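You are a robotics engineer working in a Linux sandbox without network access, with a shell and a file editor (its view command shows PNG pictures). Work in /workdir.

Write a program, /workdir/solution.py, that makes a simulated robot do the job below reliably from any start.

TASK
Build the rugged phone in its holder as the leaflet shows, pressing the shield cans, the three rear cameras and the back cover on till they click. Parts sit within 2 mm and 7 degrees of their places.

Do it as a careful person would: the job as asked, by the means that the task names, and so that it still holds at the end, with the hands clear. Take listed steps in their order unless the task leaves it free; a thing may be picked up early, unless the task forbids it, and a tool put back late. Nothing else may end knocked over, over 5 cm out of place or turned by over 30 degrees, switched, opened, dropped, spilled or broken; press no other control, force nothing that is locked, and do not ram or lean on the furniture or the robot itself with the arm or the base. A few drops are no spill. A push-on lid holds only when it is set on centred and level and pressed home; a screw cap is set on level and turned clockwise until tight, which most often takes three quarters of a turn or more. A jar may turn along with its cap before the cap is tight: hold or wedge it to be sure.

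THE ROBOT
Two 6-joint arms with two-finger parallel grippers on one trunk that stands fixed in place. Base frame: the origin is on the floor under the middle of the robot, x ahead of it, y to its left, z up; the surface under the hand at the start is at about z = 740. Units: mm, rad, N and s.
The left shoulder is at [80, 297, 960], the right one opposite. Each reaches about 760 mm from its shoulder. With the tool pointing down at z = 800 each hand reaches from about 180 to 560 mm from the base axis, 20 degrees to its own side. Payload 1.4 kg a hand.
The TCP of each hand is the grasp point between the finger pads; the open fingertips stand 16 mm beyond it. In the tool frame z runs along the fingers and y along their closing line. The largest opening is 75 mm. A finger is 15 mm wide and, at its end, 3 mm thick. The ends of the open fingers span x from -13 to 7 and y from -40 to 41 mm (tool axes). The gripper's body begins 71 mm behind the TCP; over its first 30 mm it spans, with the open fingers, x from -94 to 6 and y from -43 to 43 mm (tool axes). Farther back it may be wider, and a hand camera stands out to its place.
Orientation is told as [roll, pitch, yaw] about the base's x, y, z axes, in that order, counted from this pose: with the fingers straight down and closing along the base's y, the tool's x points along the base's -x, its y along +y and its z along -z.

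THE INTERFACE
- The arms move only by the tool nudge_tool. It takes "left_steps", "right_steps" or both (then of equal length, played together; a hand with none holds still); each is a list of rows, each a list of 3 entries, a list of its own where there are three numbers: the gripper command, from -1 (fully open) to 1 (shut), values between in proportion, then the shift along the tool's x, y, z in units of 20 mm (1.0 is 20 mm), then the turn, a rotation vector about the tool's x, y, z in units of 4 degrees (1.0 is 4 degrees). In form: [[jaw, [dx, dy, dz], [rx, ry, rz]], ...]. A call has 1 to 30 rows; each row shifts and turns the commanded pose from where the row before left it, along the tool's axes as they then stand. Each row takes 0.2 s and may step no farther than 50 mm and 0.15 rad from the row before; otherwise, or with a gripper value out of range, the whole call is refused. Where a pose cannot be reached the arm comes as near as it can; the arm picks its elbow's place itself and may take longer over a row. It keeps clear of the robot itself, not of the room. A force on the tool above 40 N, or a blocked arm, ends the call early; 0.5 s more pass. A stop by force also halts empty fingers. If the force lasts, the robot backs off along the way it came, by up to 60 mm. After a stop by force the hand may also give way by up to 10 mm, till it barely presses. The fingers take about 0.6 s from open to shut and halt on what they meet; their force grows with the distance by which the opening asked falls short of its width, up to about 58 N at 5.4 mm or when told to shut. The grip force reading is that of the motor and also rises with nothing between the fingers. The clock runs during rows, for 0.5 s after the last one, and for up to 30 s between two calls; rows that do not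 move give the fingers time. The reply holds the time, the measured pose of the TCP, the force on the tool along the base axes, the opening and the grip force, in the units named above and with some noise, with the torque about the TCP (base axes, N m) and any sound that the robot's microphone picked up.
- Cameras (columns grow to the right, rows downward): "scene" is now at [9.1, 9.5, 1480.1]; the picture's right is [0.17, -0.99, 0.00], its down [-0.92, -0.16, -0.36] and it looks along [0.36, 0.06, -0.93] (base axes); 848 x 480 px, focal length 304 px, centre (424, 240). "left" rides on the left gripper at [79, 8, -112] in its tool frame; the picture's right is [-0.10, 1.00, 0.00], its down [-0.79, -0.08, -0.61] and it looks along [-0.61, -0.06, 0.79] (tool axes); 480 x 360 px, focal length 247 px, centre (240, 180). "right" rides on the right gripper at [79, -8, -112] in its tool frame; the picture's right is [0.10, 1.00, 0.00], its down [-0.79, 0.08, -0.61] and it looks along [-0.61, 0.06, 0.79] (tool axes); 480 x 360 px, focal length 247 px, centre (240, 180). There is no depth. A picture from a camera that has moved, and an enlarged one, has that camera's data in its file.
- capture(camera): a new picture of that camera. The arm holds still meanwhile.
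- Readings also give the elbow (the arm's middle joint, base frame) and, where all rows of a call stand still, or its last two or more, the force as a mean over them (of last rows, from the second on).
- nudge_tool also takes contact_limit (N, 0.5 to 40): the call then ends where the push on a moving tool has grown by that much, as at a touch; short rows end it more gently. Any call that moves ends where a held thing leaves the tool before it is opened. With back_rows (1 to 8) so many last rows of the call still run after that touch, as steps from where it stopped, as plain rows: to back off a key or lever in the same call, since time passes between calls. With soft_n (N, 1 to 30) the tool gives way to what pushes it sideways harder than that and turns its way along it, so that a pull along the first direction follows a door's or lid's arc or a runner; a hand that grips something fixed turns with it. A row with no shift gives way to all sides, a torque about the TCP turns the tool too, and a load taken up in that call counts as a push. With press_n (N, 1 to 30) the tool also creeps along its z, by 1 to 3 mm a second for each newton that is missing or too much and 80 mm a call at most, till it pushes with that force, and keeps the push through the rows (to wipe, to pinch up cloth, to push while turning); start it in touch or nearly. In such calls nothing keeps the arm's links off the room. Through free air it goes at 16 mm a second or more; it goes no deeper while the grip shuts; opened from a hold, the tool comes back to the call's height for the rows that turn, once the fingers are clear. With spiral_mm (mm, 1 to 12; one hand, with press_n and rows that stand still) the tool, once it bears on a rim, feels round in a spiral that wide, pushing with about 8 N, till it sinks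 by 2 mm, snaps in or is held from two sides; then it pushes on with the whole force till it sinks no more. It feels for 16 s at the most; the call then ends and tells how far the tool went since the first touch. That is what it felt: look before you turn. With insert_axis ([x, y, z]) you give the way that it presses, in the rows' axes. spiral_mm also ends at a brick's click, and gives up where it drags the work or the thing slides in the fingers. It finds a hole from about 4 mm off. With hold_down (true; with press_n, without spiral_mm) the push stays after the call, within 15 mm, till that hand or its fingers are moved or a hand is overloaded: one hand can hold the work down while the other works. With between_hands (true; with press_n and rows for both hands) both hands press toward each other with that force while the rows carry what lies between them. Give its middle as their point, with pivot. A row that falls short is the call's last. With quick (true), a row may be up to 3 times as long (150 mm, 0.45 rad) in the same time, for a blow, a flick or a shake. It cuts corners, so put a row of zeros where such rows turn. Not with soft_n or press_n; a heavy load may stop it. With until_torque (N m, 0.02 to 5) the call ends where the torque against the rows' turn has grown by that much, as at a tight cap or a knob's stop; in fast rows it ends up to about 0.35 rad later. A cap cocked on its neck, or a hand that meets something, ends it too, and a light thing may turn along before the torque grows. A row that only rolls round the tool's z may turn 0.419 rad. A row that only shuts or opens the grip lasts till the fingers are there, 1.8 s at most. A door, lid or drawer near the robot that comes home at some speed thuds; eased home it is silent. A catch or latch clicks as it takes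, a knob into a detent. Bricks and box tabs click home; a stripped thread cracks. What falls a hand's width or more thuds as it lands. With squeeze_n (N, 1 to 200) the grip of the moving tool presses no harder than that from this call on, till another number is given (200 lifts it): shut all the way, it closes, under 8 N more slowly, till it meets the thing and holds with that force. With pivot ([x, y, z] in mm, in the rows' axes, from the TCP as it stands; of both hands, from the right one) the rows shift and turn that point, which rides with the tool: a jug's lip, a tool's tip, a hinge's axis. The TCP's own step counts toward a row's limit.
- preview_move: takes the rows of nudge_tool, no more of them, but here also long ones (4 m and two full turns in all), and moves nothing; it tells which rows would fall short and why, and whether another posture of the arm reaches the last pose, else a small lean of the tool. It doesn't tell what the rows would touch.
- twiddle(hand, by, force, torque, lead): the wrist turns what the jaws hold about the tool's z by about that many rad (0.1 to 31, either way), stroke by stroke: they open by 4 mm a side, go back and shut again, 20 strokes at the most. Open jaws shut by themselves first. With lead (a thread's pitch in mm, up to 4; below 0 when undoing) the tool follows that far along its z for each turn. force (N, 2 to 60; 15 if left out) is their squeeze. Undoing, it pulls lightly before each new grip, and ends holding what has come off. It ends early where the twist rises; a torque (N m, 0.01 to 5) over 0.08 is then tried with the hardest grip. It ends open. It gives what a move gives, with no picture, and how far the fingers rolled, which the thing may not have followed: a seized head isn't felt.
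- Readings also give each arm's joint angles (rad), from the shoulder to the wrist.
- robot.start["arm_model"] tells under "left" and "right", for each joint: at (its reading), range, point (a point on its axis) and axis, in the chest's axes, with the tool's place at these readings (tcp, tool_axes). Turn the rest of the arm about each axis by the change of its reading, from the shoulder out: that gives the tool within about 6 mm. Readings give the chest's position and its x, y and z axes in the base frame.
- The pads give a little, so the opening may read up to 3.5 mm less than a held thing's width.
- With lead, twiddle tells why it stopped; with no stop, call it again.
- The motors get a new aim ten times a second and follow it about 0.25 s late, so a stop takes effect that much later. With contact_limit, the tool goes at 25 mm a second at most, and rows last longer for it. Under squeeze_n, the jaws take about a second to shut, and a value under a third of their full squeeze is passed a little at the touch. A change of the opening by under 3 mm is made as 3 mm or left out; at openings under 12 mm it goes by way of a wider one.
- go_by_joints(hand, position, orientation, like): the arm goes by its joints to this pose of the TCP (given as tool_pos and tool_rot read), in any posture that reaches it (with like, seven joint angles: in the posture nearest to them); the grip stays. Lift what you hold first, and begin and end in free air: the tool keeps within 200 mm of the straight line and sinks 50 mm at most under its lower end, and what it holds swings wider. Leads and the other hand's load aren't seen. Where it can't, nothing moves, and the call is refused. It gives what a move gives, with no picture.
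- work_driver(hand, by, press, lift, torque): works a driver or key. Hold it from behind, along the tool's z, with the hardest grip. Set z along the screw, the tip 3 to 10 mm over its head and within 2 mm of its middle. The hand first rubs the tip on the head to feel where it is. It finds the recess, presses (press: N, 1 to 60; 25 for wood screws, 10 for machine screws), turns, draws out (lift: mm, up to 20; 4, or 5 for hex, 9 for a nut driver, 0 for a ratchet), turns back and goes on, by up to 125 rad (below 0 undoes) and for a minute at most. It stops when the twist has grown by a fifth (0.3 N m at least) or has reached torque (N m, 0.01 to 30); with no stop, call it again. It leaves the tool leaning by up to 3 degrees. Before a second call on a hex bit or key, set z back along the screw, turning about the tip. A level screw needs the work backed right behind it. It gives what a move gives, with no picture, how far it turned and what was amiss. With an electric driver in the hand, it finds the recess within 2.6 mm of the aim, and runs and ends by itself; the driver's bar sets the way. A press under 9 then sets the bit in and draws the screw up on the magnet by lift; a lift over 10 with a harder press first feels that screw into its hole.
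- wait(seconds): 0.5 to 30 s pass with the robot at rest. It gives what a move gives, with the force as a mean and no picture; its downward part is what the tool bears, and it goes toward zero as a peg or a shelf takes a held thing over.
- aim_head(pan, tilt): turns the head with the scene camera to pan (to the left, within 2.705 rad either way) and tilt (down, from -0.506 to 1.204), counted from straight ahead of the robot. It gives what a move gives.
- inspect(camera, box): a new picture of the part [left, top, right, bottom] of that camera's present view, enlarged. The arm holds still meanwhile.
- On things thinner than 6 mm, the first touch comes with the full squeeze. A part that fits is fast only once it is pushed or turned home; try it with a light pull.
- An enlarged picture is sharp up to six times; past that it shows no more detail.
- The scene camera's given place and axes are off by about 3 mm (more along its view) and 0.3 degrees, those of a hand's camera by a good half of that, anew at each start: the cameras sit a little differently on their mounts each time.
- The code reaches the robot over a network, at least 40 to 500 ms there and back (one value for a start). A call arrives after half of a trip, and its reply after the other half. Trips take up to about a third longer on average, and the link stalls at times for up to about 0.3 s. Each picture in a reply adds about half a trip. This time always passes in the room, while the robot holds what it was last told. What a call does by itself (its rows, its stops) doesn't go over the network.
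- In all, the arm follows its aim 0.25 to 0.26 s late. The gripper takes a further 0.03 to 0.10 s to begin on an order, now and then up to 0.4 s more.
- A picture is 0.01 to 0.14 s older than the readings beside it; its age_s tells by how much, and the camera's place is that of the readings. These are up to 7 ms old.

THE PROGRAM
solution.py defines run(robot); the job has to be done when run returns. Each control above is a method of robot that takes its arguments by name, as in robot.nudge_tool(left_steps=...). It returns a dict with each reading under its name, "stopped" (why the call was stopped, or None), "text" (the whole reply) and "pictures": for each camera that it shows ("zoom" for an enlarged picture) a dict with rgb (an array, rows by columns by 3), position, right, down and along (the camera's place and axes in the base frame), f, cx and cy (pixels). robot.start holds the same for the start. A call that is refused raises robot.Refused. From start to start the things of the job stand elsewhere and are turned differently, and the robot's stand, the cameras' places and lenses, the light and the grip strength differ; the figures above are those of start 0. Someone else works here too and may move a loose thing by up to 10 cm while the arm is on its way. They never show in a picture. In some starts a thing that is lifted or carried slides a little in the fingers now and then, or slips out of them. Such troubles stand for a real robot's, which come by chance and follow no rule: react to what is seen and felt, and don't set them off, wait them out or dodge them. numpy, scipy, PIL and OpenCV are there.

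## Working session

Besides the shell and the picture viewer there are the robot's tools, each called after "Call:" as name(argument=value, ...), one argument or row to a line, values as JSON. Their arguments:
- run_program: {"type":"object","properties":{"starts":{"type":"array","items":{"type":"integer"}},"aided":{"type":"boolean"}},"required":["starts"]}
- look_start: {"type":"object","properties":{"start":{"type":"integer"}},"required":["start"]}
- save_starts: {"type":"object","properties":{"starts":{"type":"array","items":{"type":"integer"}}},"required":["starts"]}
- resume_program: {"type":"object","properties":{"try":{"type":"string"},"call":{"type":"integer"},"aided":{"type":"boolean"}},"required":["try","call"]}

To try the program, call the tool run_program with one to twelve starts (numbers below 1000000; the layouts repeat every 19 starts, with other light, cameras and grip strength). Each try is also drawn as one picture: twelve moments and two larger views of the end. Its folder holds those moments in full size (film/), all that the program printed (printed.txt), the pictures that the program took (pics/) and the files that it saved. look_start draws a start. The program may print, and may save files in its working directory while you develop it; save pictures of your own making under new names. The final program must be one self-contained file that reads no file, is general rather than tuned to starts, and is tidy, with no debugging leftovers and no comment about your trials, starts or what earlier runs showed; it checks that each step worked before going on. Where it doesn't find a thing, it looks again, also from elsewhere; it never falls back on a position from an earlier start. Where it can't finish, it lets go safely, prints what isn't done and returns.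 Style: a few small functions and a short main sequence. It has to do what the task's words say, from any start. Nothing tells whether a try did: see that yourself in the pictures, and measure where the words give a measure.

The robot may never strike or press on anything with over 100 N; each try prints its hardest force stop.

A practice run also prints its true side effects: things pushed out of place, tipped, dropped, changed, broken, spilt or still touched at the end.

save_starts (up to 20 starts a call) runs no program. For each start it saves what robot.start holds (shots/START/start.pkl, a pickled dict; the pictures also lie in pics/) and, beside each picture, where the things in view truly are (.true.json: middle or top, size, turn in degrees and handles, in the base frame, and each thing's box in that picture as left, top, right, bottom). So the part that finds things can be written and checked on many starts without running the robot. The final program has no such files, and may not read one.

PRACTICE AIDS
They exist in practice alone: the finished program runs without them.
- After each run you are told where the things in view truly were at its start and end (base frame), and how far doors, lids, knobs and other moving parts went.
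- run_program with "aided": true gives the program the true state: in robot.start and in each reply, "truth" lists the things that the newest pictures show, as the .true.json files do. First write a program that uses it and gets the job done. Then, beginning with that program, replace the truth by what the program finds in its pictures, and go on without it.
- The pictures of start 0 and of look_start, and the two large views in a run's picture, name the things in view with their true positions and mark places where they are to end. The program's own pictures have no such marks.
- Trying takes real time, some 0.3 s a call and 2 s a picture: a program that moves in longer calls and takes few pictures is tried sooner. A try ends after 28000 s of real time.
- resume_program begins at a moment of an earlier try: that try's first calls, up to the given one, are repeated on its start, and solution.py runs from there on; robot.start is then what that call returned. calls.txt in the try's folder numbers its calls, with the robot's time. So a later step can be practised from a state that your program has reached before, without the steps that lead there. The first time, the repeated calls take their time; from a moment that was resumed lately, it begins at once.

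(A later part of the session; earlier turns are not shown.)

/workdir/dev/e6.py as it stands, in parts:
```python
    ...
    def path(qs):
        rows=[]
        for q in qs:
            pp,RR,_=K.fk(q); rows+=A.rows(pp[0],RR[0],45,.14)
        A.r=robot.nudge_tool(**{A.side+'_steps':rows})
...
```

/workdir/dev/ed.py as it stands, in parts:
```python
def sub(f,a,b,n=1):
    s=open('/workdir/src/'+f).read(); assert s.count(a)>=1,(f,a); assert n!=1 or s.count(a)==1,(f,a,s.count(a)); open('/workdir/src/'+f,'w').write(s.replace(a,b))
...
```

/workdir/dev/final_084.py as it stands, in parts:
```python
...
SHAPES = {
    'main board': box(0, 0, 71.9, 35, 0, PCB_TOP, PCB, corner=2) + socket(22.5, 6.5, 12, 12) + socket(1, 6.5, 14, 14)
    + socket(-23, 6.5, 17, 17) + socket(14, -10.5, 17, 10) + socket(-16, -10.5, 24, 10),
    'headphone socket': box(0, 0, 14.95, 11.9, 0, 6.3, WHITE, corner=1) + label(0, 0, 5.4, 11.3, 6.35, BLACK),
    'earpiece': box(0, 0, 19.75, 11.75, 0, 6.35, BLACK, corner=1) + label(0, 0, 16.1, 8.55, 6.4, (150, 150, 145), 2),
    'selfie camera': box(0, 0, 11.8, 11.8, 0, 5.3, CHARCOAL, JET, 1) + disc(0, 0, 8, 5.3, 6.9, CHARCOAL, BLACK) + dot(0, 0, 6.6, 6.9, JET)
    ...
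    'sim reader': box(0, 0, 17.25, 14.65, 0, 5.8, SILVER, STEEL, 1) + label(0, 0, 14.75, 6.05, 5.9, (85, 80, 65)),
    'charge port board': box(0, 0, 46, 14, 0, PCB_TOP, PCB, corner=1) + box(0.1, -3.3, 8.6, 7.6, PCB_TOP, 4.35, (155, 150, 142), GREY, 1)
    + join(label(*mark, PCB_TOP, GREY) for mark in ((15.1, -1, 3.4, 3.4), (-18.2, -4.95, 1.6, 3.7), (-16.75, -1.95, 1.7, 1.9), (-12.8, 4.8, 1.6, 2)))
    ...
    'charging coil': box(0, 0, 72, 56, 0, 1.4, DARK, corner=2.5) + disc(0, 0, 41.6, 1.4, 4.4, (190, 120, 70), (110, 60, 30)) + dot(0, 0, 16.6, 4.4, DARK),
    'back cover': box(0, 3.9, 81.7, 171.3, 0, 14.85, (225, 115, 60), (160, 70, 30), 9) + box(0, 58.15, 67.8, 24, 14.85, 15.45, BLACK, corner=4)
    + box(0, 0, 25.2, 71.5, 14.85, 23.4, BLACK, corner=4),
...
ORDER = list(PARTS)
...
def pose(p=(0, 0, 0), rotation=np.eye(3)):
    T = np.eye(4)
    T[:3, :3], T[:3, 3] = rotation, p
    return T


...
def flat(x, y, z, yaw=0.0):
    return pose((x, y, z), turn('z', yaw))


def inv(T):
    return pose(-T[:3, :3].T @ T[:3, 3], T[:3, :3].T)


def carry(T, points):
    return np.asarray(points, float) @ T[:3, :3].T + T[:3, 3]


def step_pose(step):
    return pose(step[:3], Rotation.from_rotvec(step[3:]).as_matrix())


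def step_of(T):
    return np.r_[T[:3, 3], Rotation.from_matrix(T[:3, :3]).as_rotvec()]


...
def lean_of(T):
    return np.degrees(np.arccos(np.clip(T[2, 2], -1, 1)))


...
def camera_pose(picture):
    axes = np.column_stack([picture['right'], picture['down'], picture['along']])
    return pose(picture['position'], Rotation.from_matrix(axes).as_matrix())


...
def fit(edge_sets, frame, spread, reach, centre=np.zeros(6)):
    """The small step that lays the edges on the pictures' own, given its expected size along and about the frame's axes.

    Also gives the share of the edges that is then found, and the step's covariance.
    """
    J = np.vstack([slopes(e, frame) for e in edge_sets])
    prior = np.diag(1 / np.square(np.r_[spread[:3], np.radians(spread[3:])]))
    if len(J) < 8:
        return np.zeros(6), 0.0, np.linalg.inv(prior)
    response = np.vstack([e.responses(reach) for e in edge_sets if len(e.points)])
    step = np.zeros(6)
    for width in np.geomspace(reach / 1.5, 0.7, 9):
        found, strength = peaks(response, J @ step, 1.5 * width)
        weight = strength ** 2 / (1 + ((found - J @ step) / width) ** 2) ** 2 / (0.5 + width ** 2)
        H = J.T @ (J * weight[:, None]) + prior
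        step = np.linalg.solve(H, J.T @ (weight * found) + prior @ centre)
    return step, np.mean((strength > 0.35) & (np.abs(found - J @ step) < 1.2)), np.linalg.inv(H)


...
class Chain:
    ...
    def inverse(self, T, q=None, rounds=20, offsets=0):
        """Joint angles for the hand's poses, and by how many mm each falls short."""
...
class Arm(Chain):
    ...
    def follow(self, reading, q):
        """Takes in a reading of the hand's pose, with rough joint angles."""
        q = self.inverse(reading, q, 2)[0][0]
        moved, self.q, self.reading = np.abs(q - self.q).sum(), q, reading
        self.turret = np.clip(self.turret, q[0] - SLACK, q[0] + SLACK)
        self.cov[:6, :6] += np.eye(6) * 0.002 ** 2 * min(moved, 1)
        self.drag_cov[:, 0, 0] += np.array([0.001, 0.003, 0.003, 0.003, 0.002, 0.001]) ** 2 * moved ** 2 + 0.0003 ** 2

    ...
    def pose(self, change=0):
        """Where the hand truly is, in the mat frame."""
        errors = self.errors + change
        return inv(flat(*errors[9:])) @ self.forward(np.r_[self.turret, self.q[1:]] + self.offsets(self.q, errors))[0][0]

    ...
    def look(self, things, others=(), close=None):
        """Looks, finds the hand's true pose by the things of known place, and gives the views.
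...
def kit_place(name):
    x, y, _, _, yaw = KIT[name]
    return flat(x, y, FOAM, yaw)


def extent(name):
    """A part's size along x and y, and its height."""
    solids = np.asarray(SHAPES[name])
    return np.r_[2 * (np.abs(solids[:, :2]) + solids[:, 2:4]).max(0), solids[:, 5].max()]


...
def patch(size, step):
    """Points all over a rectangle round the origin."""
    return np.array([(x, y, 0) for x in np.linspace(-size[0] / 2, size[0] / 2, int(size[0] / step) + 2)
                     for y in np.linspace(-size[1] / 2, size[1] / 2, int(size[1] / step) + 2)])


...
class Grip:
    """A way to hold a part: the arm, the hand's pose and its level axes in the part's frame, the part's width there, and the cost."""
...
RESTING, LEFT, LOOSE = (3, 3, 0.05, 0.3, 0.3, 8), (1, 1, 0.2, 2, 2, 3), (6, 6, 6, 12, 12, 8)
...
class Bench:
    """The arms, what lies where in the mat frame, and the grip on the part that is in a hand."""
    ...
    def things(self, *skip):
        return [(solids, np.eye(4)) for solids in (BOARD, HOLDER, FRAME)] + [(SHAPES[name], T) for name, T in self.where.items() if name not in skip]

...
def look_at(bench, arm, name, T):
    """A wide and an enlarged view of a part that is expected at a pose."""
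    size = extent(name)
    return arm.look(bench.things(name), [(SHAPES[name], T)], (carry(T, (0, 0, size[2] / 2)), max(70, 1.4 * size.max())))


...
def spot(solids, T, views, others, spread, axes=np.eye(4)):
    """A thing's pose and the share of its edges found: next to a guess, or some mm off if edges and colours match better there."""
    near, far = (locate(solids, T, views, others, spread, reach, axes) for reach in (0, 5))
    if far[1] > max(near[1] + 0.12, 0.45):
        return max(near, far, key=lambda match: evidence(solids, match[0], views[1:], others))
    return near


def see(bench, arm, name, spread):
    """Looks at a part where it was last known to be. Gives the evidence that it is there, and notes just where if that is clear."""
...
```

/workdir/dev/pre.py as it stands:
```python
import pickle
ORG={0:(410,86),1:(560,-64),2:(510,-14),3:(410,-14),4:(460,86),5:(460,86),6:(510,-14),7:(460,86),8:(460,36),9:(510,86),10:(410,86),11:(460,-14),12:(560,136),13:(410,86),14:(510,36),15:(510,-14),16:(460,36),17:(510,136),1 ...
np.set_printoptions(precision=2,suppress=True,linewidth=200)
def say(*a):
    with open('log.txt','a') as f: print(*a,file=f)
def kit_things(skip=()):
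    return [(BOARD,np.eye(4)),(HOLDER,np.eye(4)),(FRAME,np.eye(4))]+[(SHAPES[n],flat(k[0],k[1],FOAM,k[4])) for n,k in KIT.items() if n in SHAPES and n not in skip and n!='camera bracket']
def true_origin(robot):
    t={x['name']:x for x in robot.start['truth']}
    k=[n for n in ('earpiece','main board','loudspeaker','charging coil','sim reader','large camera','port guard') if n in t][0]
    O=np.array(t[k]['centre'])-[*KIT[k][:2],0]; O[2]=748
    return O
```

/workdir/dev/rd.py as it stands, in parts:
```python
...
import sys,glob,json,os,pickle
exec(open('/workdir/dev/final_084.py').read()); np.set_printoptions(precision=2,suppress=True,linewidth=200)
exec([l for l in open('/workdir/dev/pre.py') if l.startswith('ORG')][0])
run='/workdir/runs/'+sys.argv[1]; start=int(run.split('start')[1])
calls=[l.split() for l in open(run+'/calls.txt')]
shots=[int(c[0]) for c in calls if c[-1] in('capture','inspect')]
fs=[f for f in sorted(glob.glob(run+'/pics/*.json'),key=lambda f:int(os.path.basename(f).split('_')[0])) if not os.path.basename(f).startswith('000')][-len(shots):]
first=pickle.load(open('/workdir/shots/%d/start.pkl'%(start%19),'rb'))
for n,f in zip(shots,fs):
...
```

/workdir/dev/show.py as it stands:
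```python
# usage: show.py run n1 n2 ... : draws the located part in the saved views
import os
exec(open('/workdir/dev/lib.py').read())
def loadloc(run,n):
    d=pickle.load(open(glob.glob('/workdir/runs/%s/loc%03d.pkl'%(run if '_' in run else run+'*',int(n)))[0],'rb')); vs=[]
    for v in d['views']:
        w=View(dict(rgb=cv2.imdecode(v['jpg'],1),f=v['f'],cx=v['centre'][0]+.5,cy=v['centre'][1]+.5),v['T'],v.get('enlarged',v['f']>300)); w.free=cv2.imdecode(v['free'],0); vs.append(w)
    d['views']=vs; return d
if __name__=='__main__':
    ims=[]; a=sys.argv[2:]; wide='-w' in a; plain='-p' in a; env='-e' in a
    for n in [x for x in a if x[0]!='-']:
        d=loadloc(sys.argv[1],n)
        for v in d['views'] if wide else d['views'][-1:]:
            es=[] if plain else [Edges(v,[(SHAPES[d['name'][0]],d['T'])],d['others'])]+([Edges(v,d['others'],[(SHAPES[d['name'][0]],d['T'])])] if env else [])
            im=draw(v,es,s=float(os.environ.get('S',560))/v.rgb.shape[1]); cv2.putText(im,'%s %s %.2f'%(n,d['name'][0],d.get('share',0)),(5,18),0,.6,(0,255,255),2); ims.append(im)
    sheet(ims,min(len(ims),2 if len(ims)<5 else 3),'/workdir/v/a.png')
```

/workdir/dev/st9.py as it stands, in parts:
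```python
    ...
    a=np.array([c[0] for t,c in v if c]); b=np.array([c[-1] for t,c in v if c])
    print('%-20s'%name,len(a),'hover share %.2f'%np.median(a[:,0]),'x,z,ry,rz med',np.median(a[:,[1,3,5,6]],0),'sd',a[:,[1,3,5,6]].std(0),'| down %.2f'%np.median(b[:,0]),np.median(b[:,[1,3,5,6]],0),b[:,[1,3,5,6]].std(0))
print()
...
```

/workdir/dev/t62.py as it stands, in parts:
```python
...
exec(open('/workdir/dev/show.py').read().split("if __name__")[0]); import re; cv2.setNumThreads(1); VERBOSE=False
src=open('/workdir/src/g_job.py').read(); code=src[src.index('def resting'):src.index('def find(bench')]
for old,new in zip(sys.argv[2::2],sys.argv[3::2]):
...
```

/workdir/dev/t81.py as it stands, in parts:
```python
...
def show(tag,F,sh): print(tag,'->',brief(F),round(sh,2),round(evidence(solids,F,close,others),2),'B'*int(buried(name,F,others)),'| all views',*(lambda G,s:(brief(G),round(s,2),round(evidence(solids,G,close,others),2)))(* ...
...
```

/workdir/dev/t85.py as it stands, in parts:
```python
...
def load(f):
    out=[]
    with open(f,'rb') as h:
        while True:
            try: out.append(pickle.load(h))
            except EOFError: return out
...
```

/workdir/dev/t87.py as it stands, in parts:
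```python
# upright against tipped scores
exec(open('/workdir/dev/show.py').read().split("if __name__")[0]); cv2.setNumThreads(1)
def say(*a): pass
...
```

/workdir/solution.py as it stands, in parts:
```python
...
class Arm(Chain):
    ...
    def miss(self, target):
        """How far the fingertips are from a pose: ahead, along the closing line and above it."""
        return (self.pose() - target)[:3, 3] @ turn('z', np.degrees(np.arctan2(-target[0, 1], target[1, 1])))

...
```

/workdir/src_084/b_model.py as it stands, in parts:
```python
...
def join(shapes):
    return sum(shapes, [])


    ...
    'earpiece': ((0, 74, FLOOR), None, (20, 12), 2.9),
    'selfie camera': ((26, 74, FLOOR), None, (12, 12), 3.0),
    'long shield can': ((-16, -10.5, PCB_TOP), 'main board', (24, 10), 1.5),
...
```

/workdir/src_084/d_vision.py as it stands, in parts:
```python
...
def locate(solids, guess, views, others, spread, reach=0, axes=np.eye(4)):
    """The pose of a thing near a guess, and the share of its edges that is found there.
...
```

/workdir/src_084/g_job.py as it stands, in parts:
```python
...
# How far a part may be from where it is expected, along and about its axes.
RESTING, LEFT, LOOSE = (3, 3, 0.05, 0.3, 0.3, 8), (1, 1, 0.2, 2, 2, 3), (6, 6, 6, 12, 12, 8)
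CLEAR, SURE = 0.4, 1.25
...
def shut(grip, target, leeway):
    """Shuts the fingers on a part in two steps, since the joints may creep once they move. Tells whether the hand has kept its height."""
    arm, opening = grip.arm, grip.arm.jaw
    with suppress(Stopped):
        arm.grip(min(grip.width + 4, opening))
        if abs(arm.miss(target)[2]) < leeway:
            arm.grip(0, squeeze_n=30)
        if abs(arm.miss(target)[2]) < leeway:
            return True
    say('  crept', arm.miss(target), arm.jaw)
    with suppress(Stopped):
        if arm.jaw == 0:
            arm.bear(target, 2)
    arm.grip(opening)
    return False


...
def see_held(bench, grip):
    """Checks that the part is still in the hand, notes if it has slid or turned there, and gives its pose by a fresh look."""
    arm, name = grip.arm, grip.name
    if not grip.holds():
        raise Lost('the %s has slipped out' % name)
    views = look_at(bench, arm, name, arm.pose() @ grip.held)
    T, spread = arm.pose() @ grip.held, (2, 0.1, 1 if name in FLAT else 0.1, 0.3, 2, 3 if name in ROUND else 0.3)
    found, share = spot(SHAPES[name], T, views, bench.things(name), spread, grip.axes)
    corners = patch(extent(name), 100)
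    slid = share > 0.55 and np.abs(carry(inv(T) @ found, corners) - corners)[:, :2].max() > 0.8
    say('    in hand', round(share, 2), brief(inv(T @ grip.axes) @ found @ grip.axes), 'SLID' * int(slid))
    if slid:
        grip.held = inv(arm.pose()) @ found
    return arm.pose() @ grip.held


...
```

View /workdir/v/a.png

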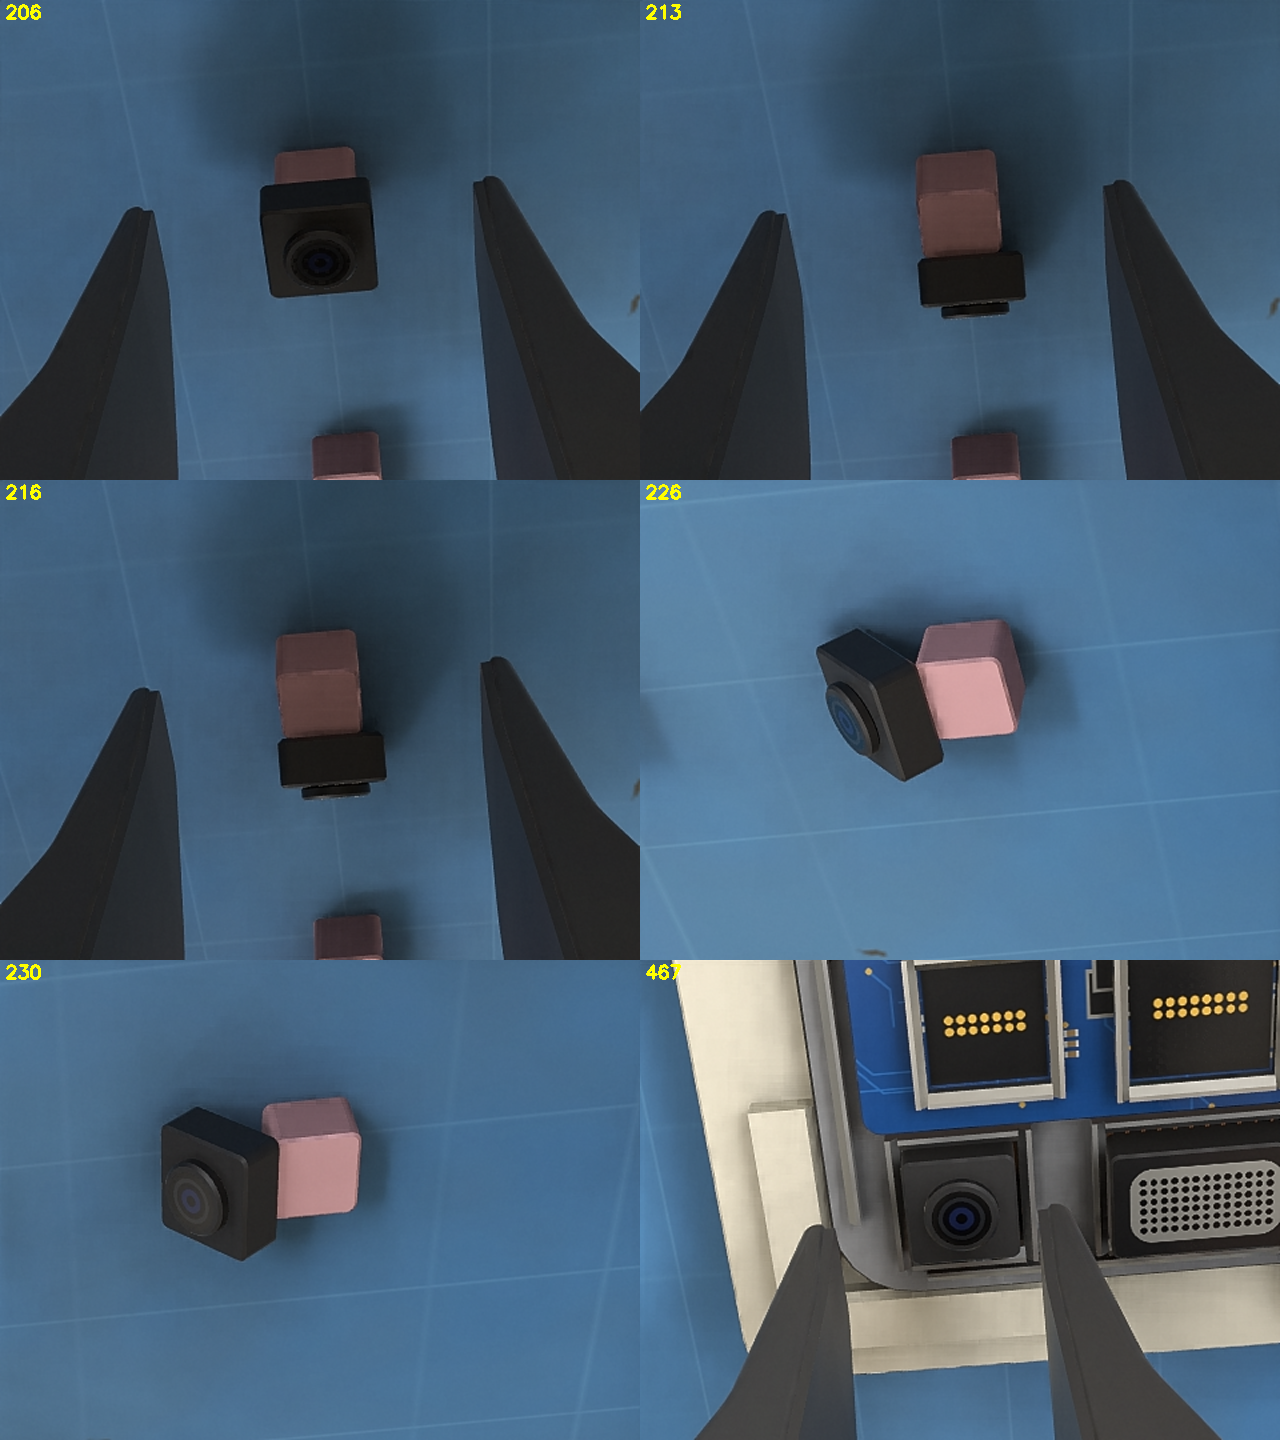

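```bash
cd /workdir; cat > dev/t90.py <<'E'
# replay of see_held on the pictures of 084_start202
import sys,glob,json,os,pickle
exec(open('/workdir/dev/final_084.py').read()); np.set_printoptions(precision=2,suppress=True,linewidth=200)
exec([l for l in open('/workdir/dev/pre.py') if l.startswith('ORG')][0])
def brief(T):
    s=step_of(T); return '%s %s'%(s[:3],np.degrees(s[3:]).round(1))
run='/workdir/runs/084_start202'; start=202
calls=[l.split() for l in open(run+'/calls.txt')]
shots=[int(c[0]) for c in calls if c[-1] in('capture','inspect')]
fs=[f for f in sorted(glob.glob(run+'/pics/*.json'),key=lambda f:int(os.path.basename(f).split('_')[0])) if not os.path.basename(f).startswith('000')][-len(shots):]
first=pickle.load(open('/workdir/shots/%d/start.pkl'%(start%19),'rb'))
def picture(n):
    f=fs[shots.index(n)]; j=json.load(open(f)); j=j['camera'] if isinstance(j.get('camera'),dict) else j
    j['rgb']=cv2.imread(f[:-4]+'png')[...,::-1].copy(); return j
class Robot:
    Refused=KeyError; start=first; n=0
    def go_by_joints(s,**k): raise KeyError
    def capture(s,camera): return {'pictures':{camera:picture(s.n)}}
    def inspect(s,camera,box): return {'pictures':{'zoom':picture(s.n+1)}}
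rb=Robot(); bench=Bench(rb); arm=bench.arms[0]; arm.errors[9:12]=*ORG[start%19],748
bench.where.pop('camera bracket'); name='charge port board'
for k in ORDER[:ORDER.index(name)]: bench.where[k]=bench.goal(k)
bench.where['back cover']=flat(425-560,114-136,0,181)@pose((0,-3.9,0))
def at(n,width):
    rb.n=n; arm.width=width; H=camera_pose(picture(n))@inv(mount0); arm.follow(H,arm.inverse(H,rounds=40)[0][0]); arm.turret=arm.q[0]; arm.shot=camera_pose(picture(n))
mount0=arm.mount.copy()
for n,w in ((583,40),(586,40),(601,25),(606,68),(611,68),(616,68)):
    at(n,w); there=see(bench,arm,name,RESTING) if n>605 else arm.look(bench.things()) and 0
    print(n,arm.pose()[:3,3],'lean',round(lean_of(arm.pose()),1),round(there,2),brief(inv(kit_place(name))@bench.where[name]))
grip=Grip(arm,name,-90,35,0)
off=step_of(inv(grip.axes)@grip.hand@inv(arm.pose())@bench.where[name]@grip.axes); print('in hand',off[:3],np.degrees(off[3:]))
grip.held=inv(grip.hand)@grip.axes@step_pose(off*(1,0,1,1,1,0))@inv(grip.axes); held0=grip.held.copy()
pickle.dump((arm.errors,arm.cov),open('/tmp/arm202.pkl','wb'))
goal=bench.goal(name)
for n in (623,628,632,636,640,647,651,655,662,669,676,680,687):
    at(n,45)
    views=look_at(bench,arm,name,arm.pose()@grip.held); T=arm.pose()@grip.held; spread=(2,0.1,1,0.3,2,0.3)
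    found,share=spot(SHAPES[name],T,views,bench.things(name),spread,grip.axes); corners=patch(extent(name),100)
    slid=share>0.55 and np.abs(carry(inv(T)@found,corners)-corners)[:,:2].max()>0.8
    print(n,'hand',arm.pose()[:3,3],'share %.2f'%share,brief(inv(T@grip.axes)@found@grip.axes),'SLID'*int(slid),'| by first grip, off goal',brief(inv(goal)@arm.pose()@held0))
    if slid: grip.held=inv(arm.pose())@found
E
export OMP_NUM_THREADS=1 OPENBLAS_NUM_THREADS=1; time timeout 200 python3 dev/t90.py
```

```text
583 [-138.73 -221.02   21.07] lean 26.5 0 [0. 0. 0.] [0. 0. 0.]
586 [-141.52 -222.57    5.63] lean 26.3 0 [0. 0. 0.] [0. 0. 0.]
601 [ 24.19 -54.33  28.29] lean 25.4 0 [0. 0. 0.] [0. 0. 0.]
606 [-127.85 -252.97   24.79] lean 34.6 0.65 [-0.2  -0.36 -0.12] [ 0.3 -0.   0. ]
611 [-127.76 -254.85   10.06] lean 34.6 0.53 [-0.21  0.78  0.44] [ 0.3  0.1 -0.3]
616 [-127.61 -254.95   11.33] lean 34.6 0.54 [-0.02  0.67  0.45] [ 0.3  0.1 -0.2]
in hand [ 1.5   0.58 -0.77] [-0.15 -0.07  0.24]
623 hand [ -1.89 -74.57  38.89] share 0.53 [-0.43  0.01  0.67] [-0.3 -0.3  0.1]  | by first grip, off goal [-1.88  0.12 18.45] [-0.2  0.   0.1]
628 hand [  0.78 -76.74  29.94] share 0.55 [-0.53  0.01  0.5 ] [-0.3  1.3  0.1]  | by first grip, off goal [ 0.82 -2.1   9.5 ] [-1.1 -0.6  0.1]
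632 hand [ -0.53 -77.64  30.13] share 0.52 [-0.74  0.    0.78] [-0.2  0.8  0.1]  | by first grip, off goal [-0.5  -3.01  9.68] [-1.2 -0.3 -0.1]
636 hand [  0.51 -77.86  29.98] share 0.52 [-0.8   0.01  0.78] [-0.2  1.5  0.1]  | by first grip, off goal [ 0.53 -3.29  9.52] [-2.5 -0.3  0. ]
640 hand [ -0.14 -78.11  29.98] share 0.53 [-0.42  0.01  0.59] [-0.2  1.8  0.1]  | by first grip, off goal [-0.11 -3.53  9.52] [-2.2 -0.3  0. ]
647 hand [ -1.6  -79.64  21.28] share 0.39 [0.54 0.01 0.56] [-0.1 -0.9  0. ]  | by first grip, off goal [-1.59 -5.1   0.81] [-3.1 -0.  -0.4]
651 hand [ -0.22 -79.54  21.59] share 0.36 [0.2  0.   0.56] [-0.1  0.1  0. ]  | by first grip, off goal [-0.2  -4.99  1.12] [-2.8 -0.3 -0.3]
655 hand [ -0.06 -78.96  29.92] share 0.56 [-0.38  0.01  0.5 ] [-0.  3. -0.]  | by first grip, off goal [-0.04 -4.47  9.45] [-4.  -0.1 -0.1]
662 hand [ -1.93 -79.74  21.43] share 0.33 [0.81 0.02 0.15] [-0.   2.3  0. ]  | by first grip, off goal [-1.92 -5.21  0.97] [-3.2  0.1 -0.3]
669 hand [  0.94 -78.74  29.8 ] share 0.54 [-0.11  0.02  0.48] [ 0.   3.1 -0. ]  | by first grip, off goal [ 0.97 -4.25  9.33] [-4.  -0.3  0. ]
676 hand [ -0.29 -80.38  21.23] share 0.39 [0.95 0.01 0.08] [-0.   2.4  0. ]  | by first grip, off goal [-0.28 -5.95  0.75] [-5.  -0.  -0.3]
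680 hand [ -0.49 -80.32  21.2 ] share 0.40 [0.9  0.02 0.09] [ 0.1  2.4 -0. ]  | by first grip, off goal [-0.48 -5.89  0.73] [-5.1  0.1 -0.3]
687 hand [ -1.04 -80.15  21.23] share 0.38 [0.62 0.02 0.37] [ 0.1  1.6 -0. ]  | by first grip, off goal [-1.03 -5.7   0.75] [-4.7  0.1 -0.3]
real	0m12.341s
user	0m11.971s
sys	0m0.223s
```

```bash
cd /workdir; cat > dev/t91.py <<'E'
import glob,re,numpy as np
from collections import Counter
C=Counter()
for f in sorted(glob.glob('/workdir/runs/0[678]*_start*/log.txt')):
    run=f.split('/')[3]
    if run[:3] not in('062','068','070','071','074','076','080'): continue
    cur=None; moves=[]
    for l in open(f):
        ids=re.findall(r'\[(\d+)\]',l[:400]); l=re.sub(r'^(\[\d+\])+','',l)
        m=re.match(r'([a-z ]+) (left|right) (\d+) (-?\d+) cost ([\d.]+)',l)
        if m: cur=dict(name=m[1],side=m[2],yaw=int(m[3]),tilt=int(m[4]),cost=m[5],via='via' in l,slid=[],down=0,fail=''); moves.append(cur)
        elif cur is None: continue
        elif 'SLID' in l: cur['slid'].append(l.strip()[8:-5])
        elif l.startswith('  down'): cur['down']+=1
        elif l.startswith('FAILED') and 'review' not in l and not cur['fail']: cur['fail']=l.strip()[7+len(cur['name']):][:40]
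    for m in moves:
        k=('pin' if m['name'] in('charge port board','port guard','main board','charging coil') else 'other',int(np.digitize(m['tilt'],(-12,0,18,28)))); C[k+('n',)]+=1; C[k+('down',)]+=m['down']; C[k+('fail',)]+=bool(m['fail']); C[k+('slid',)]+=bool(m['slid'])
        if m['slid'] and (m['tilt']>15 or len(m['slid'])>1) or m['name'] in('charge port board','port guard') and int(run.split('start')[1])%19==12: print(run[1:].replace('_start','/'),m['name'][-10:],m['side'][0],m['yaw'],m['tilt'],m['cost'],'via'*m['via'],'downs',m['down'],m['fail'],re.sub(r' +',' ','; '.join(m['slid'][:4])))
for g in('pin','other'):
    for b in range(5): print(g,['<-12','-12..0','0..18','18..28','>28'][b],[C[g,b,x] for x in('n','down','fail','slid')])
E
python3 dev/t91.py
```

```text
62/107 port board l 270 30 2.88  downs 1  
62/107 port guard r 0 5 0.2 via downs 1  
62/107 port guard l 0 20 1.04  downs 1  
70/126 port board l 270 35 5.66  downs 13  the charge port board does not seat [(' 
70/126 port board l 0 30 6.91  downs 1  
70/126 port guard r 0 5 0.2 via downs 1  
70/126 port guard l 0 25 2.43  downs 1  
71/145 port board l 270 35 5.65  downs 0  stopped in row 9 (left hand): the held  
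71/145 port board l 0 25 13.67  downs 2  
71/145 port guard r 0 5 0.2 via downs 1  
71/145 port guard l 0 25 2.42  downs 1  
74/160 battery r 90 20 2.0  downs 1  0.82 [-0.95 0.03 0.84] [-0. 0.7 0.3]
74/161 battery r 90 35 6.53  downs 1  0.97 [-0.95 0.02 0.38] [ 0.2 -0.3 -0.2]
74/164 shield can l 0 20 1.31  downs 1  0.58 [1.21 0. 0.02] [-0. -0.6 0. ]
74/164 port board l 270 35 5.61  downs 1  
74/164 port guard r 0 5 0.2 via downs 1  
74/164 port guard l 0 25 2.47  downs 1  
74/164 battery l 0 35 9.1 via downs 1  0.81 [ 1.32 -0.08 0.26] [ 0.1 -0.1 -0.8]
74/164 rging coil l 330 20 5.11  downs 2  0.65 [ 1.45 -0.03 0.07] [-0. 0.3 5.3]
74/164 back cover l 0 20 10.4  downs 13  the back cover does not seat [('left',  0.88 [ 1.11 -0.02 -0.1 ] [0. 0.4 0.1]; 0.97 [-0.2 -0.02 -0.02] [-0.1 1.3 -0.2]; 1.0 [ 0.6 0.05 -0. ] [-0. -0.3 0.2]
74/164 back cover l 0 20 12.9  downs 13  the back cover does not seat [('left',  0.94 [-0.33 -0.05 -0.1 ] [ 0.2 1.1 -0.3]; 1.0 [ 0.67 0.03 -0.07] [-0.1 -0.2 0.4]
74/164 back cover l 0 20 17.91  downs 13  the back cover does not seat [('left',  0.99 [-0.43 -0.07 -0.08] [-0.1 0.8 -0.2]; 0.99 [ 0.58 0.02 -0.08] [-0. 0.2 0.2]
74/164 back cover l 0 20 22.92  downs 13  the back cover does not seat [('left',  0.98 [-0.42 -0.05 -0.09] [ 0.2 0.6 -0.2]; 0.89 [ 0.42 0.01 -0.09] [0. 0.4 0.3]
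74/164 back cover l 0 20 25.42  downs 13  the back cover does not seat [('left',  0.97 [-0.15 -0.07 -0.08] [-0. 1.2 -0.2]; 0.98 [ 0.78 0.03 -0.1 ] [-0. -0.4 0.2]
74/166 battery r 90 30 4.0  downs 2  0.96 [-0.99 -0.02 0.58] [ 0.1 1.6 -0.1]
74/166 rging coil l 300 25 6.09  downs 4  0.55 [ 0.26 -0.1 0.17] [ 0.1 0.8 -2.3]
74/166 back cover l 0 20 5.73  downs 1  0.8 [-0.53 -0.09 -0.06] [-0.3 0.3 -0.2]
74/167 main board l 0 20 1.38  downs 2  0.81 [-0.81 0. 0.5 ] [0.1 0.2 0.2]
74/169 battery l 270 35 6.29  downs 1  0.6 [-1.33 0.04 0.51] [-0.1 0.2 0.1]
74/170 tion motor r 30 25 2.67  downs 1  0.75 [1.55 0.1 0.02] [-0. -0.4 -0. ]
74/170 enna strip l 0 25 2.96  downs 1  0.88 [ 0.76 -0.04 0.04] [-0. -2.9 0. ]
74/170 battery r 90 40 7.01  downs 1  0.98 [-0.84 0.04 0.42] [-0.1 0. -0.1]
74/170 rging coil l 330 20 4.79  downs 1  0.65 [ 0.9 -0.07 0.38] [-0.1 0.1 3.6]
74/170 back cover l 0 20 5.11  downs 1  0.83 [ 0.56 -0.08 -0.1 ] [-0.1 0.2 -0.2]
74/171 sim reader r 0 20 1.17  downs 1  the sim reader lies amiss [('left', 40. 0.78 [0.88 0.02 0.02] [ 0. -0.5 -0.1]
74/171 battery r 90 20 1.76  downs 1  0.81 [-1.33 -0.05 0.3 ] [ 0.1 -0.2 -0. ]
76/172 one socket l 0 25 2.06 via downs 1  0.64 [ 1.09 0. -0.03] [-0. 1.3 0. ]
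76/172 one socket l 270 35 5.39  downs 1  0.66 [0.78 0. 0.02] [-0.1 -0.6 0. ]
76/172 earpiece l 270 40 11.2  downs 3  0.62 [ 0.9 -0.01 0.04] [ 0. -2.1 -0. ]
76/172 tion motor r 0 25 2.41  downs 1  0.74 [0.86 0.07 0.02] [-0. -0.5 -0. ]
76/172 rging coil r 30 25 6.31  downs 1  0.69 [ 1.61 -0.02 0.17] [-0. 0.3 -4.1]
76/172 back cover r 0 25 6.74  downs 1  0.75 [-0.58 -0.03 -0.04] [-0.2 0.7 -0. ]
76/173 back cover r 0 20 5.37  downs 1  0.86 [0.73 0.05 0.03] [ 0.2 -0.7 0.1]
76/177 battery r 90 20 2.05  downs 12  0.82 [-0.95 0.07 1.06] [0.3 0.5 0.1]; 0.7 [-2.04 0.06 0.8 ] [-0. 1.8 0.1]; 0.86 [ 2.04 -0.05 -0.37] [-0.4 -1.1 -0.2]
76/179 port board r 90 15 1.29  downs 3  0.6 [-1.13 0.03 0.33] [-0.1 0.5 0. ]; 0.73 [ 1.05 -0.03 0.34] [-0.1 -0.4 0.1]
76/179 battery r 90 20 1.99  downs 1  0.88 [-0.89 0.07 0.78] [ 0.2 -0.2 0.1]
76/180 enna strip l 0 20 1.98  downs 1  the far antenna strip lies amiss [('lef 0.81 [ 1. -0.04 0.03] [ 0. -2.3 0. ]
76/182 earpiece r 90 25 5.72  downs 2  0.75 [4.01 0.04 0.04] [-0.1 -4.5 0. ]
76/183 tion motor r 30 40 6.69  downs 5  0.73 [ 1.38 0.02 -0.03] [ 0. 2.3 -0. ]; 0.68 [ 1.01 0.03 -0. ] [-0. 0.8 0. ]; 0.75 [-0.99 0.03 0.01] [-0. 0.9 -0. ]
76/183 port board l 270 35 5.65  downs 4  0.71 [-0.85 0. 0.67] [-0.4 0.3 0.2]
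76/183 port guard r 0 5 0.2 via downs 1  
76/183 port guard l 0 25 2.45  downs 0  the port guard is not where it was [('l 
76/183 port guard l 0 30 3.32  downs 1  
76/183 battery l 0 35 9.1 via downs 1  0.94 [1.43 0.03 0.56] [-0.1 0.9 0.2]
76/183 rging coil l 330 20 5.12  downs 1  0.67 [ 1.37 -0.03 -0.09] [-0.3 0.1 4.2]
80/185 enna strip r 0 35 6.81  downs 2  0.76 [ 1.16 0.06 -0. ] [-0.1 1.5 0. ]
80/185 rging coil l 300 25 6.06  downs 1  0.57 [ 0.26 -0.03 0.26] [-0. 0. -1.8]
80/186 ra bracket l 0 20 1.43  downs 1  0.59 [ 0.89 -0.07 -0.07] [-0. 0.5 -0.2]
80/188 port guard l 270 30 4.08  downs 1  0.71 [ 0.83 -0.04 0.77] [ 0. -0. 0.]
80/189 tion motor r 30 25 2.63  downs 1  0.83 [1.86 0.08 0.03] [-0. -0.6 -0. ]
80/189 battery r 90 40 7.06  downs 1  0.98 [-1.82 0.04 0.36] [ 0.1 -0.2 -0.2]
80/189 rging coil l 330 20 4.79  downs 1  0.76 [ 1.38 -0.04 0.3 ] [-0.1 -0. 4. ]
80/191 main board l 0 30 5.13  downs 2  0.86 [ 0.56 -0. 0. ] [0. 0.1 1.1]
80/191 earpiece l 0 30 4.83  downs 3  0.83 [ 1.32 -0.06 0.01] [0. 0.1 0. ]; 0.81 [-1.14 -0.03 -0.03] [ 0. -1.3 0. ]
80/191 shield can r 0 30 5.63  downs 1  0.7 [1.6 0.01 0.04] [ 0. -1. -0.]
80/191 enna strip r 0 35 6.35  downs 1  0.85 [0.87 0.04 0.04] [ 0.1 -2. -0.1]
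80/191 rging coil r 30 25 6.29  downs 1  0.73 [1.1 0.05 0.19] [-0. 0.1 -3.4]
80/191 back cover r 0 25 6.71  downs 1  0.89 [ 0.23 0.01 -0.04] [ 0.1 -1.8 -0.2]; 0.86 [-0.39 0. -0.05] [-0.1 1.2 0.3]
pin <-12 [0, 0, 0, 0]
pin -12..0 [4, 11, 1, 0]
pin 0..18 [235, 326, 15, 10]
pin 18..28 [90, 200, 14, 9]
pin >28 [22, 57, 3, 3]
other <-12 [16, 13, 4, 1]
other -12..0 [24, 28, 0, 1]
other 0..18 [1069, 1161, 24, 25]
other 18..28 [339, 490, 24, 24]
other >28 [111, 167, 9, 14]
```

```bash
cd /workdir; export OMP_NUM_THREADS=1 OPENBLAS_NUM_THREADS=1
python3 - <<'E'
s=open('dev/t90.py').read()
s=s.replace("    slid=share>0.55 and","    stay=locate(SHAPES[name],T,views,bench.things(name),(0.001,)*6)[1]\n    slid=share>max(0.45,stay+float(sys.argv[1])) and").replace("'share %.2f'%share","'share %.2f stay %.2f'%(share,stay)").replace(".max()>0.8",".max()>0.6").replace("'| by first grip, off goal',brief(inv(goal)@arm.pose()@held0)","'| drift',brief(inv(held0@grip.axes)@grip.held@grip.axes)").replace("'hand',arm.pose()[:3,3],","")
open('dev/t90b.py','w').write(s)
E
(python3 dev/t90b.py -1 | tail -13 > /tmp/a.txt) & python3 dev/t90b.py 0.1 | tail -13 > /tmp/b.txt; wait; cat /tmp/a.txt; echo; cat /tmp/b.txt
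cat > dev/t92.py <<'E'
# logged slides: share at the found pose against share at the believed one
exec(open('/workdir/dev/show.py').read().split("if __name__")[0]); cv2.setNumThreads(1)
import re,glob
out=[]
for f in sorted(glob.glob('/workdir/runs/0[78][06]_start*/log.txt')):
    run=f.split('/')[3]
    if run[:3]=='070': continue
    for l in open(f):
        if 'SLID' in l:
            n=int(re.findall(r'\[(\d+)\]',l[:400].split('in hand')[0])[-1]); d=loadloc(run,n); name=d['name'][0]
            stay=locate(SHAPES[name],d['guess'],d['views'],d['others'],(0.001,)*6)[1]; t=l.split('in hand')[1].strip()[:-5]
            out.append((float(t.split()[0])-stay,run[1:].replace('_start','/'),name[-10:],'stay %.2f'%stay,re.sub(' +',' ',t)))
out.sort()
for o in out[:14]: print('%.2f'%o[0],*o[1:])
print(len(out),np.percentile([o[0] for o in out],(25,50,75)))
E
timeout 300 python3 dev/t92.py
```

```text
623 share 0.53 stay 0.15 [-0.43  0.01  0.67] [-0.3 -0.3  0.1]  | drift [0. 0. 0.] [0. 0. 0.]
628 share 0.55 stay 0.18 [-0.53  0.01  0.5 ] [-0.3  1.3  0.1]  | drift [0. 0. 0.] [0. 0. 0.]
632 share 0.52 stay 0.16 [-0.74  0.    0.78] [-0.2  0.8  0.1] SLID | drift [0. 0. 0.] [0. 0. 0.]
636 share 0.53 stay 0.53 [-0.94  0.01  0.4 ] [0.  0.8 0. ] SLID | drift [-0.74  0.    0.78] [-0.2  0.8  0.1]
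640 share 0.54 stay 0.54 [-0.93  0.    0.37] [ 0.   0.5 -0. ] SLID | drift [-1.68  0.02  1.19] [-0.2  1.6  0.1]
647 share 0.35 stay 0.32 [ 0.42  0.02 -0.02] [ 0.1 -0.7 -0.1]  | drift [-2.6   0.02  1.59] [-0.2  2.2  0.1]
651 share 0.29 stay 0.28 [ 0.12  0.   -0.05] [ 0.1  0.2 -0.1]  | drift [-2.6   0.02  1.59] [-0.2  2.2  0.1]
655 share 0.55 stay 0.51 [-0.77  0.    0.23] [ 0.2  1.5 -0.1] SLID | drift [-2.6   0.02  1.59] [-0.2  2.2  0.1]
662 share 0.30 stay 0.29 [ 0.65  0.01 -0.1 ] [ 0.  -0.3  0. ]  | drift [-3.36  0.02  1.85] [-0.1  3.7  0. ]
669 share 0.54 stay 0.51 [-0.76 -0.02  0.39] [ 0.   0.3 -0. ] SLID | drift [-3.36  0.02  1.85] [-0.1  3.7  0. ]
676 share 0.36 stay 0.36 [ 0.21 -0.   -0.06] [-0.  -0.2  0. ]  | drift [-4.09  0.    2.29] [-0.   3.9  0. ]
680 share 0.35 stay 0.36 [-0.26 -0.01  0.1 ] [ 0.1 -0.  -0. ]  | drift [-4.09  0.    2.29] [-0.   3.9  0. ]
687 share 0.35 stay 0.36 [ 0.02 -0.02 -0.01] [ 0.1  0.1 -0. ]  | drift [-4.09  0.    2.29] [-0.   3.9  0. ]

623 share 0.53 stay 0.15 [-0.43  0.01  0.67] [-0.3 -0.3  0.1]  | drift [0. 0. 0.] [0. 0. 0.]
628 share 0.55 stay 0.18 [-0.53  0.01  0.5 ] [-0.3  1.3  0.1]  | drift [0. 0. 0.] [0. 0. 0.]
632 share 0.52 stay 0.16 [-0.74  0.    0.78] [-0.2  0.8  0.1] SLID | drift [0. 0. 0.] [0. 0. 0.]
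636 share 0.53 stay 0.53 [-0.94  0.01  0.4 ] [0.  0.8 0. ]  | drift [-0.74  0.    0.78] [-0.2  0.8  0.1]
640 share 0.54 stay 0.55 [-1.1   0.    0.45] [ 0.   1.2 -0. ]  | drift [-0.74  0.    0.78] [-0.2  0.8  0.1]
647 share 0.34 stay 0.24 [-0.1   0.01  0.25] [ 0.1 -0.3 -0.1]  | drift [-0.74  0.    0.78] [-0.2  0.8  0.1]
651 share 0.35 stay 0.29 [0.27 0.01 0.1 ] [ 0.2 -0.7 -0.1]  | drift [-0.74  0.    0.78] [-0.2  0.8  0.1]
655 share 0.56 stay 0.39 [-1.11  0.    0.37] [ 0.2  2.5 -0.1] SLID | drift [-0.74  0.    0.78] [-0.2  0.8  0.1]
662 share 0.31 stay 0.29 [ 0.75  0.03 -0.13] [ 0.  -0.4 -0. ]  | drift [-1.84  0.    1.16] [-0.   3.3  0. ]
669 share 0.54 stay 0.52 [-0.44  0.01  0.26] [ 0.   0.3 -0. ]  | drift [-1.84  0.    1.16] [-0.   3.3  0. ]
676 share 0.36 stay 0.35 [0.36 0.   0.01] [ 0.  -0.2  0. ]  | drift [-1.84  0.    1.16] [-0.   3.3  0. ]
680 share 0.40 stay 0.36 [ 0.56  0.01 -0.08] [ 0.1 -0.2 -0. ]  | drift [-1.84  0.    1.16] [-0.   3.3  0. ]
687 share 0.35 stay 0.31 [ 0.76  0.   -0.25] [ 0.1  0.6 -0. ]  | drift [-1.84  0.    1.16] [-0.   3.3  0. ]
-0.12 76/183 tion motor stay 0.80 0.68 [ 1.01 0.03 -0. ] [-0. 0.8 0. ]
-0.04 80/186 ra bracket stay 0.63 0.59 [ 0.89 -0.07 -0.07] [-0. 0.5 -0.2]
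0.02 76/174 battery stay 0.75 0.77 [-1.01 0.05 1.2 ] [ 0.1 0.6 -0.2]
0.04 80/185 ra bracket stay 0.53 0.57 [ 1.04 -0.01 0.02] [-0.2 1. -0.2]
0.04 76/173 back cover stay 0.82 0.86 [0.73 0.05 0.03] [ 0.2 -0.7 0.1]
0.05 76/172 back cover stay 0.70 0.75 [-0.58 -0.03 -0.04] [-0.2 0.7 -0. ]
0.05 80/192 battery stay 0.70 0.75 [-1.12 0.03 0.97] [ 0.3 0.4 -0.1]
0.10 80/191 back cover stay 0.76 0.86 [-0.39 0. -0.05] [-0.1 1.2 0.3]
0.14 80/188 ra bracket stay 0.42 0.56 [ 0.8 0.11 -0.19] [-0.1 1.1 -0.2]
0.15 80/191 back cover stay 0.74 0.89 [ 0.23 0.01 -0.04] [ 0.1 -1.8 -0.2]
0.16 76/177 battery stay 0.66 0.82 [-0.95 0.07 1.06] [0.3 0.5 0.1]
0.18 80/188 ra bracket stay 0.45 0.63 [-0.8 -0.02 0.5 ] [-0. 0.4 -0.1]
0.22 80/192 rging coil stay 0.45 0.67 [ 0.13 -0.16 0.37] [ 0. 0.5 -1.1]
0.23 80/189 battery stay 0.75 0.98 [-1.82 0.04 0.36] [ 0.1 -0.2 -0.2]
56 [0.23 0.38 0.52]
```

```bash
cd /workdir; cat > /tmp/p.py <<'E'
exec(open('/workdir/dev/ed.py').read())
sub('g_job.py',"""    corners = patch(extent(name), 100)
    slid = share > 0.55 and np.abs(""","""    # Along the line of sight a fit can wander, so it has to explain the views clearly better than the pose so far.
    corners, so_far = patch(extent(name), 100), locate(SHAPES[name], T, views, bench.things(name), FIXED)[1]
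    slid = share > max(0.55, so_far + 0.1) and np.abs(""")
sub('g_job.py',"RESTING, LEFT, LOOSE = (3, 3, 0.05, 0.3, 0.3, 8), (1, 1, 0.2, 2, 2, 3), (6, 6, 6, 12, 12, 8)","FIXED, RESTING, LEFT, LOOSE = (0.001,) * 6, (3, 3, 0.05, 0.3, 0.3, 8), (1, 1, 0.2, 2, 2, 3), (6, 6, 6, 12, 12, 8)")
sub('g_job.py',"""        if abs(arm.miss(target)[2]) < leeway:
            return True
""","""        # A narrow part is better kept than set back, since it topples easily.
        if abs(arm.miss(target)[2]) < leeway + (grip.width < 8):
            return True
""")
sub('b_model.py',"None, (12, 12), 3.0),","None, (12, 12), 2.6),")
E
python3 /tmp/p.py; diff -r src src_084; dev/final.sh; python3 -c "import solution;print('ok')"; rm -rf src_085; cp -r src src_085; cp solution.py dev/final_085.py
for s in 196 197 200 203 207; do ls -l --time-style=+%H:%M runs/084_start$s/pics runs/084_start$s/film.png | awk '{print $6}' | sort | sed -n '3p;$p' | tr '\n' ' '; echo $s; done
```

```text
diff -r src/b_model.py src_084/b_model.py
124c124
<     'selfie camera': ((26, 74, FLOOR), None, (12, 12), 2.6),
---
>     'selfie camera': ((26, 74, FLOOR), None, (12, 12), 3.0),
diff -r src/g_job.py src_084/g_job.py
6c6
< FIXED, RESTING, LEFT, LOOSE = (0.001,) * 6, (3, 3, 0.05, 0.3, 0.3, 8), (1, 1, 0.2, 2, 2, 3), (6, 6, 6, 12, 12, 8)
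---
> RESTING, LEFT, LOOSE = (3, 3, 0.05, 0.3, 0.3, 8), (1, 1, 0.2, 2, 2, 3), (6, 6, 6, 12, 12, 8)
241,242c241
<         # A narrow part is better kept than set back, since it topples easily.
<         if abs(arm.miss(target)[2]) < leeway + (grip.width < 8):
---
>         if abs(arm.miss(target)[2]) < leeway:
285,287c284,285
<     # Along the line of sight a fit can wander, so it has to explain the views clearly better than the pose so far.
<     corners, so_far = patch(extent(name), 100), locate(SHAPES[name], T, views, bench.things(name), FIXED)[1]
<     slid = share > max(0.55, so_far + 0.1) and np.abs(carry(inv(T) @ found, corners) - corners)[:, :2].max() > 0.8
---
>     corners = patch(extent(name), 100)
>     slid = share > 0.55 and np.abs(carry(inv(T) @ found, corners) - corners)[:, :2].max() > 0.8
ok
 00:00 196
 00:00 197
 00:00 200
 00:00 203
 00:00 207
```

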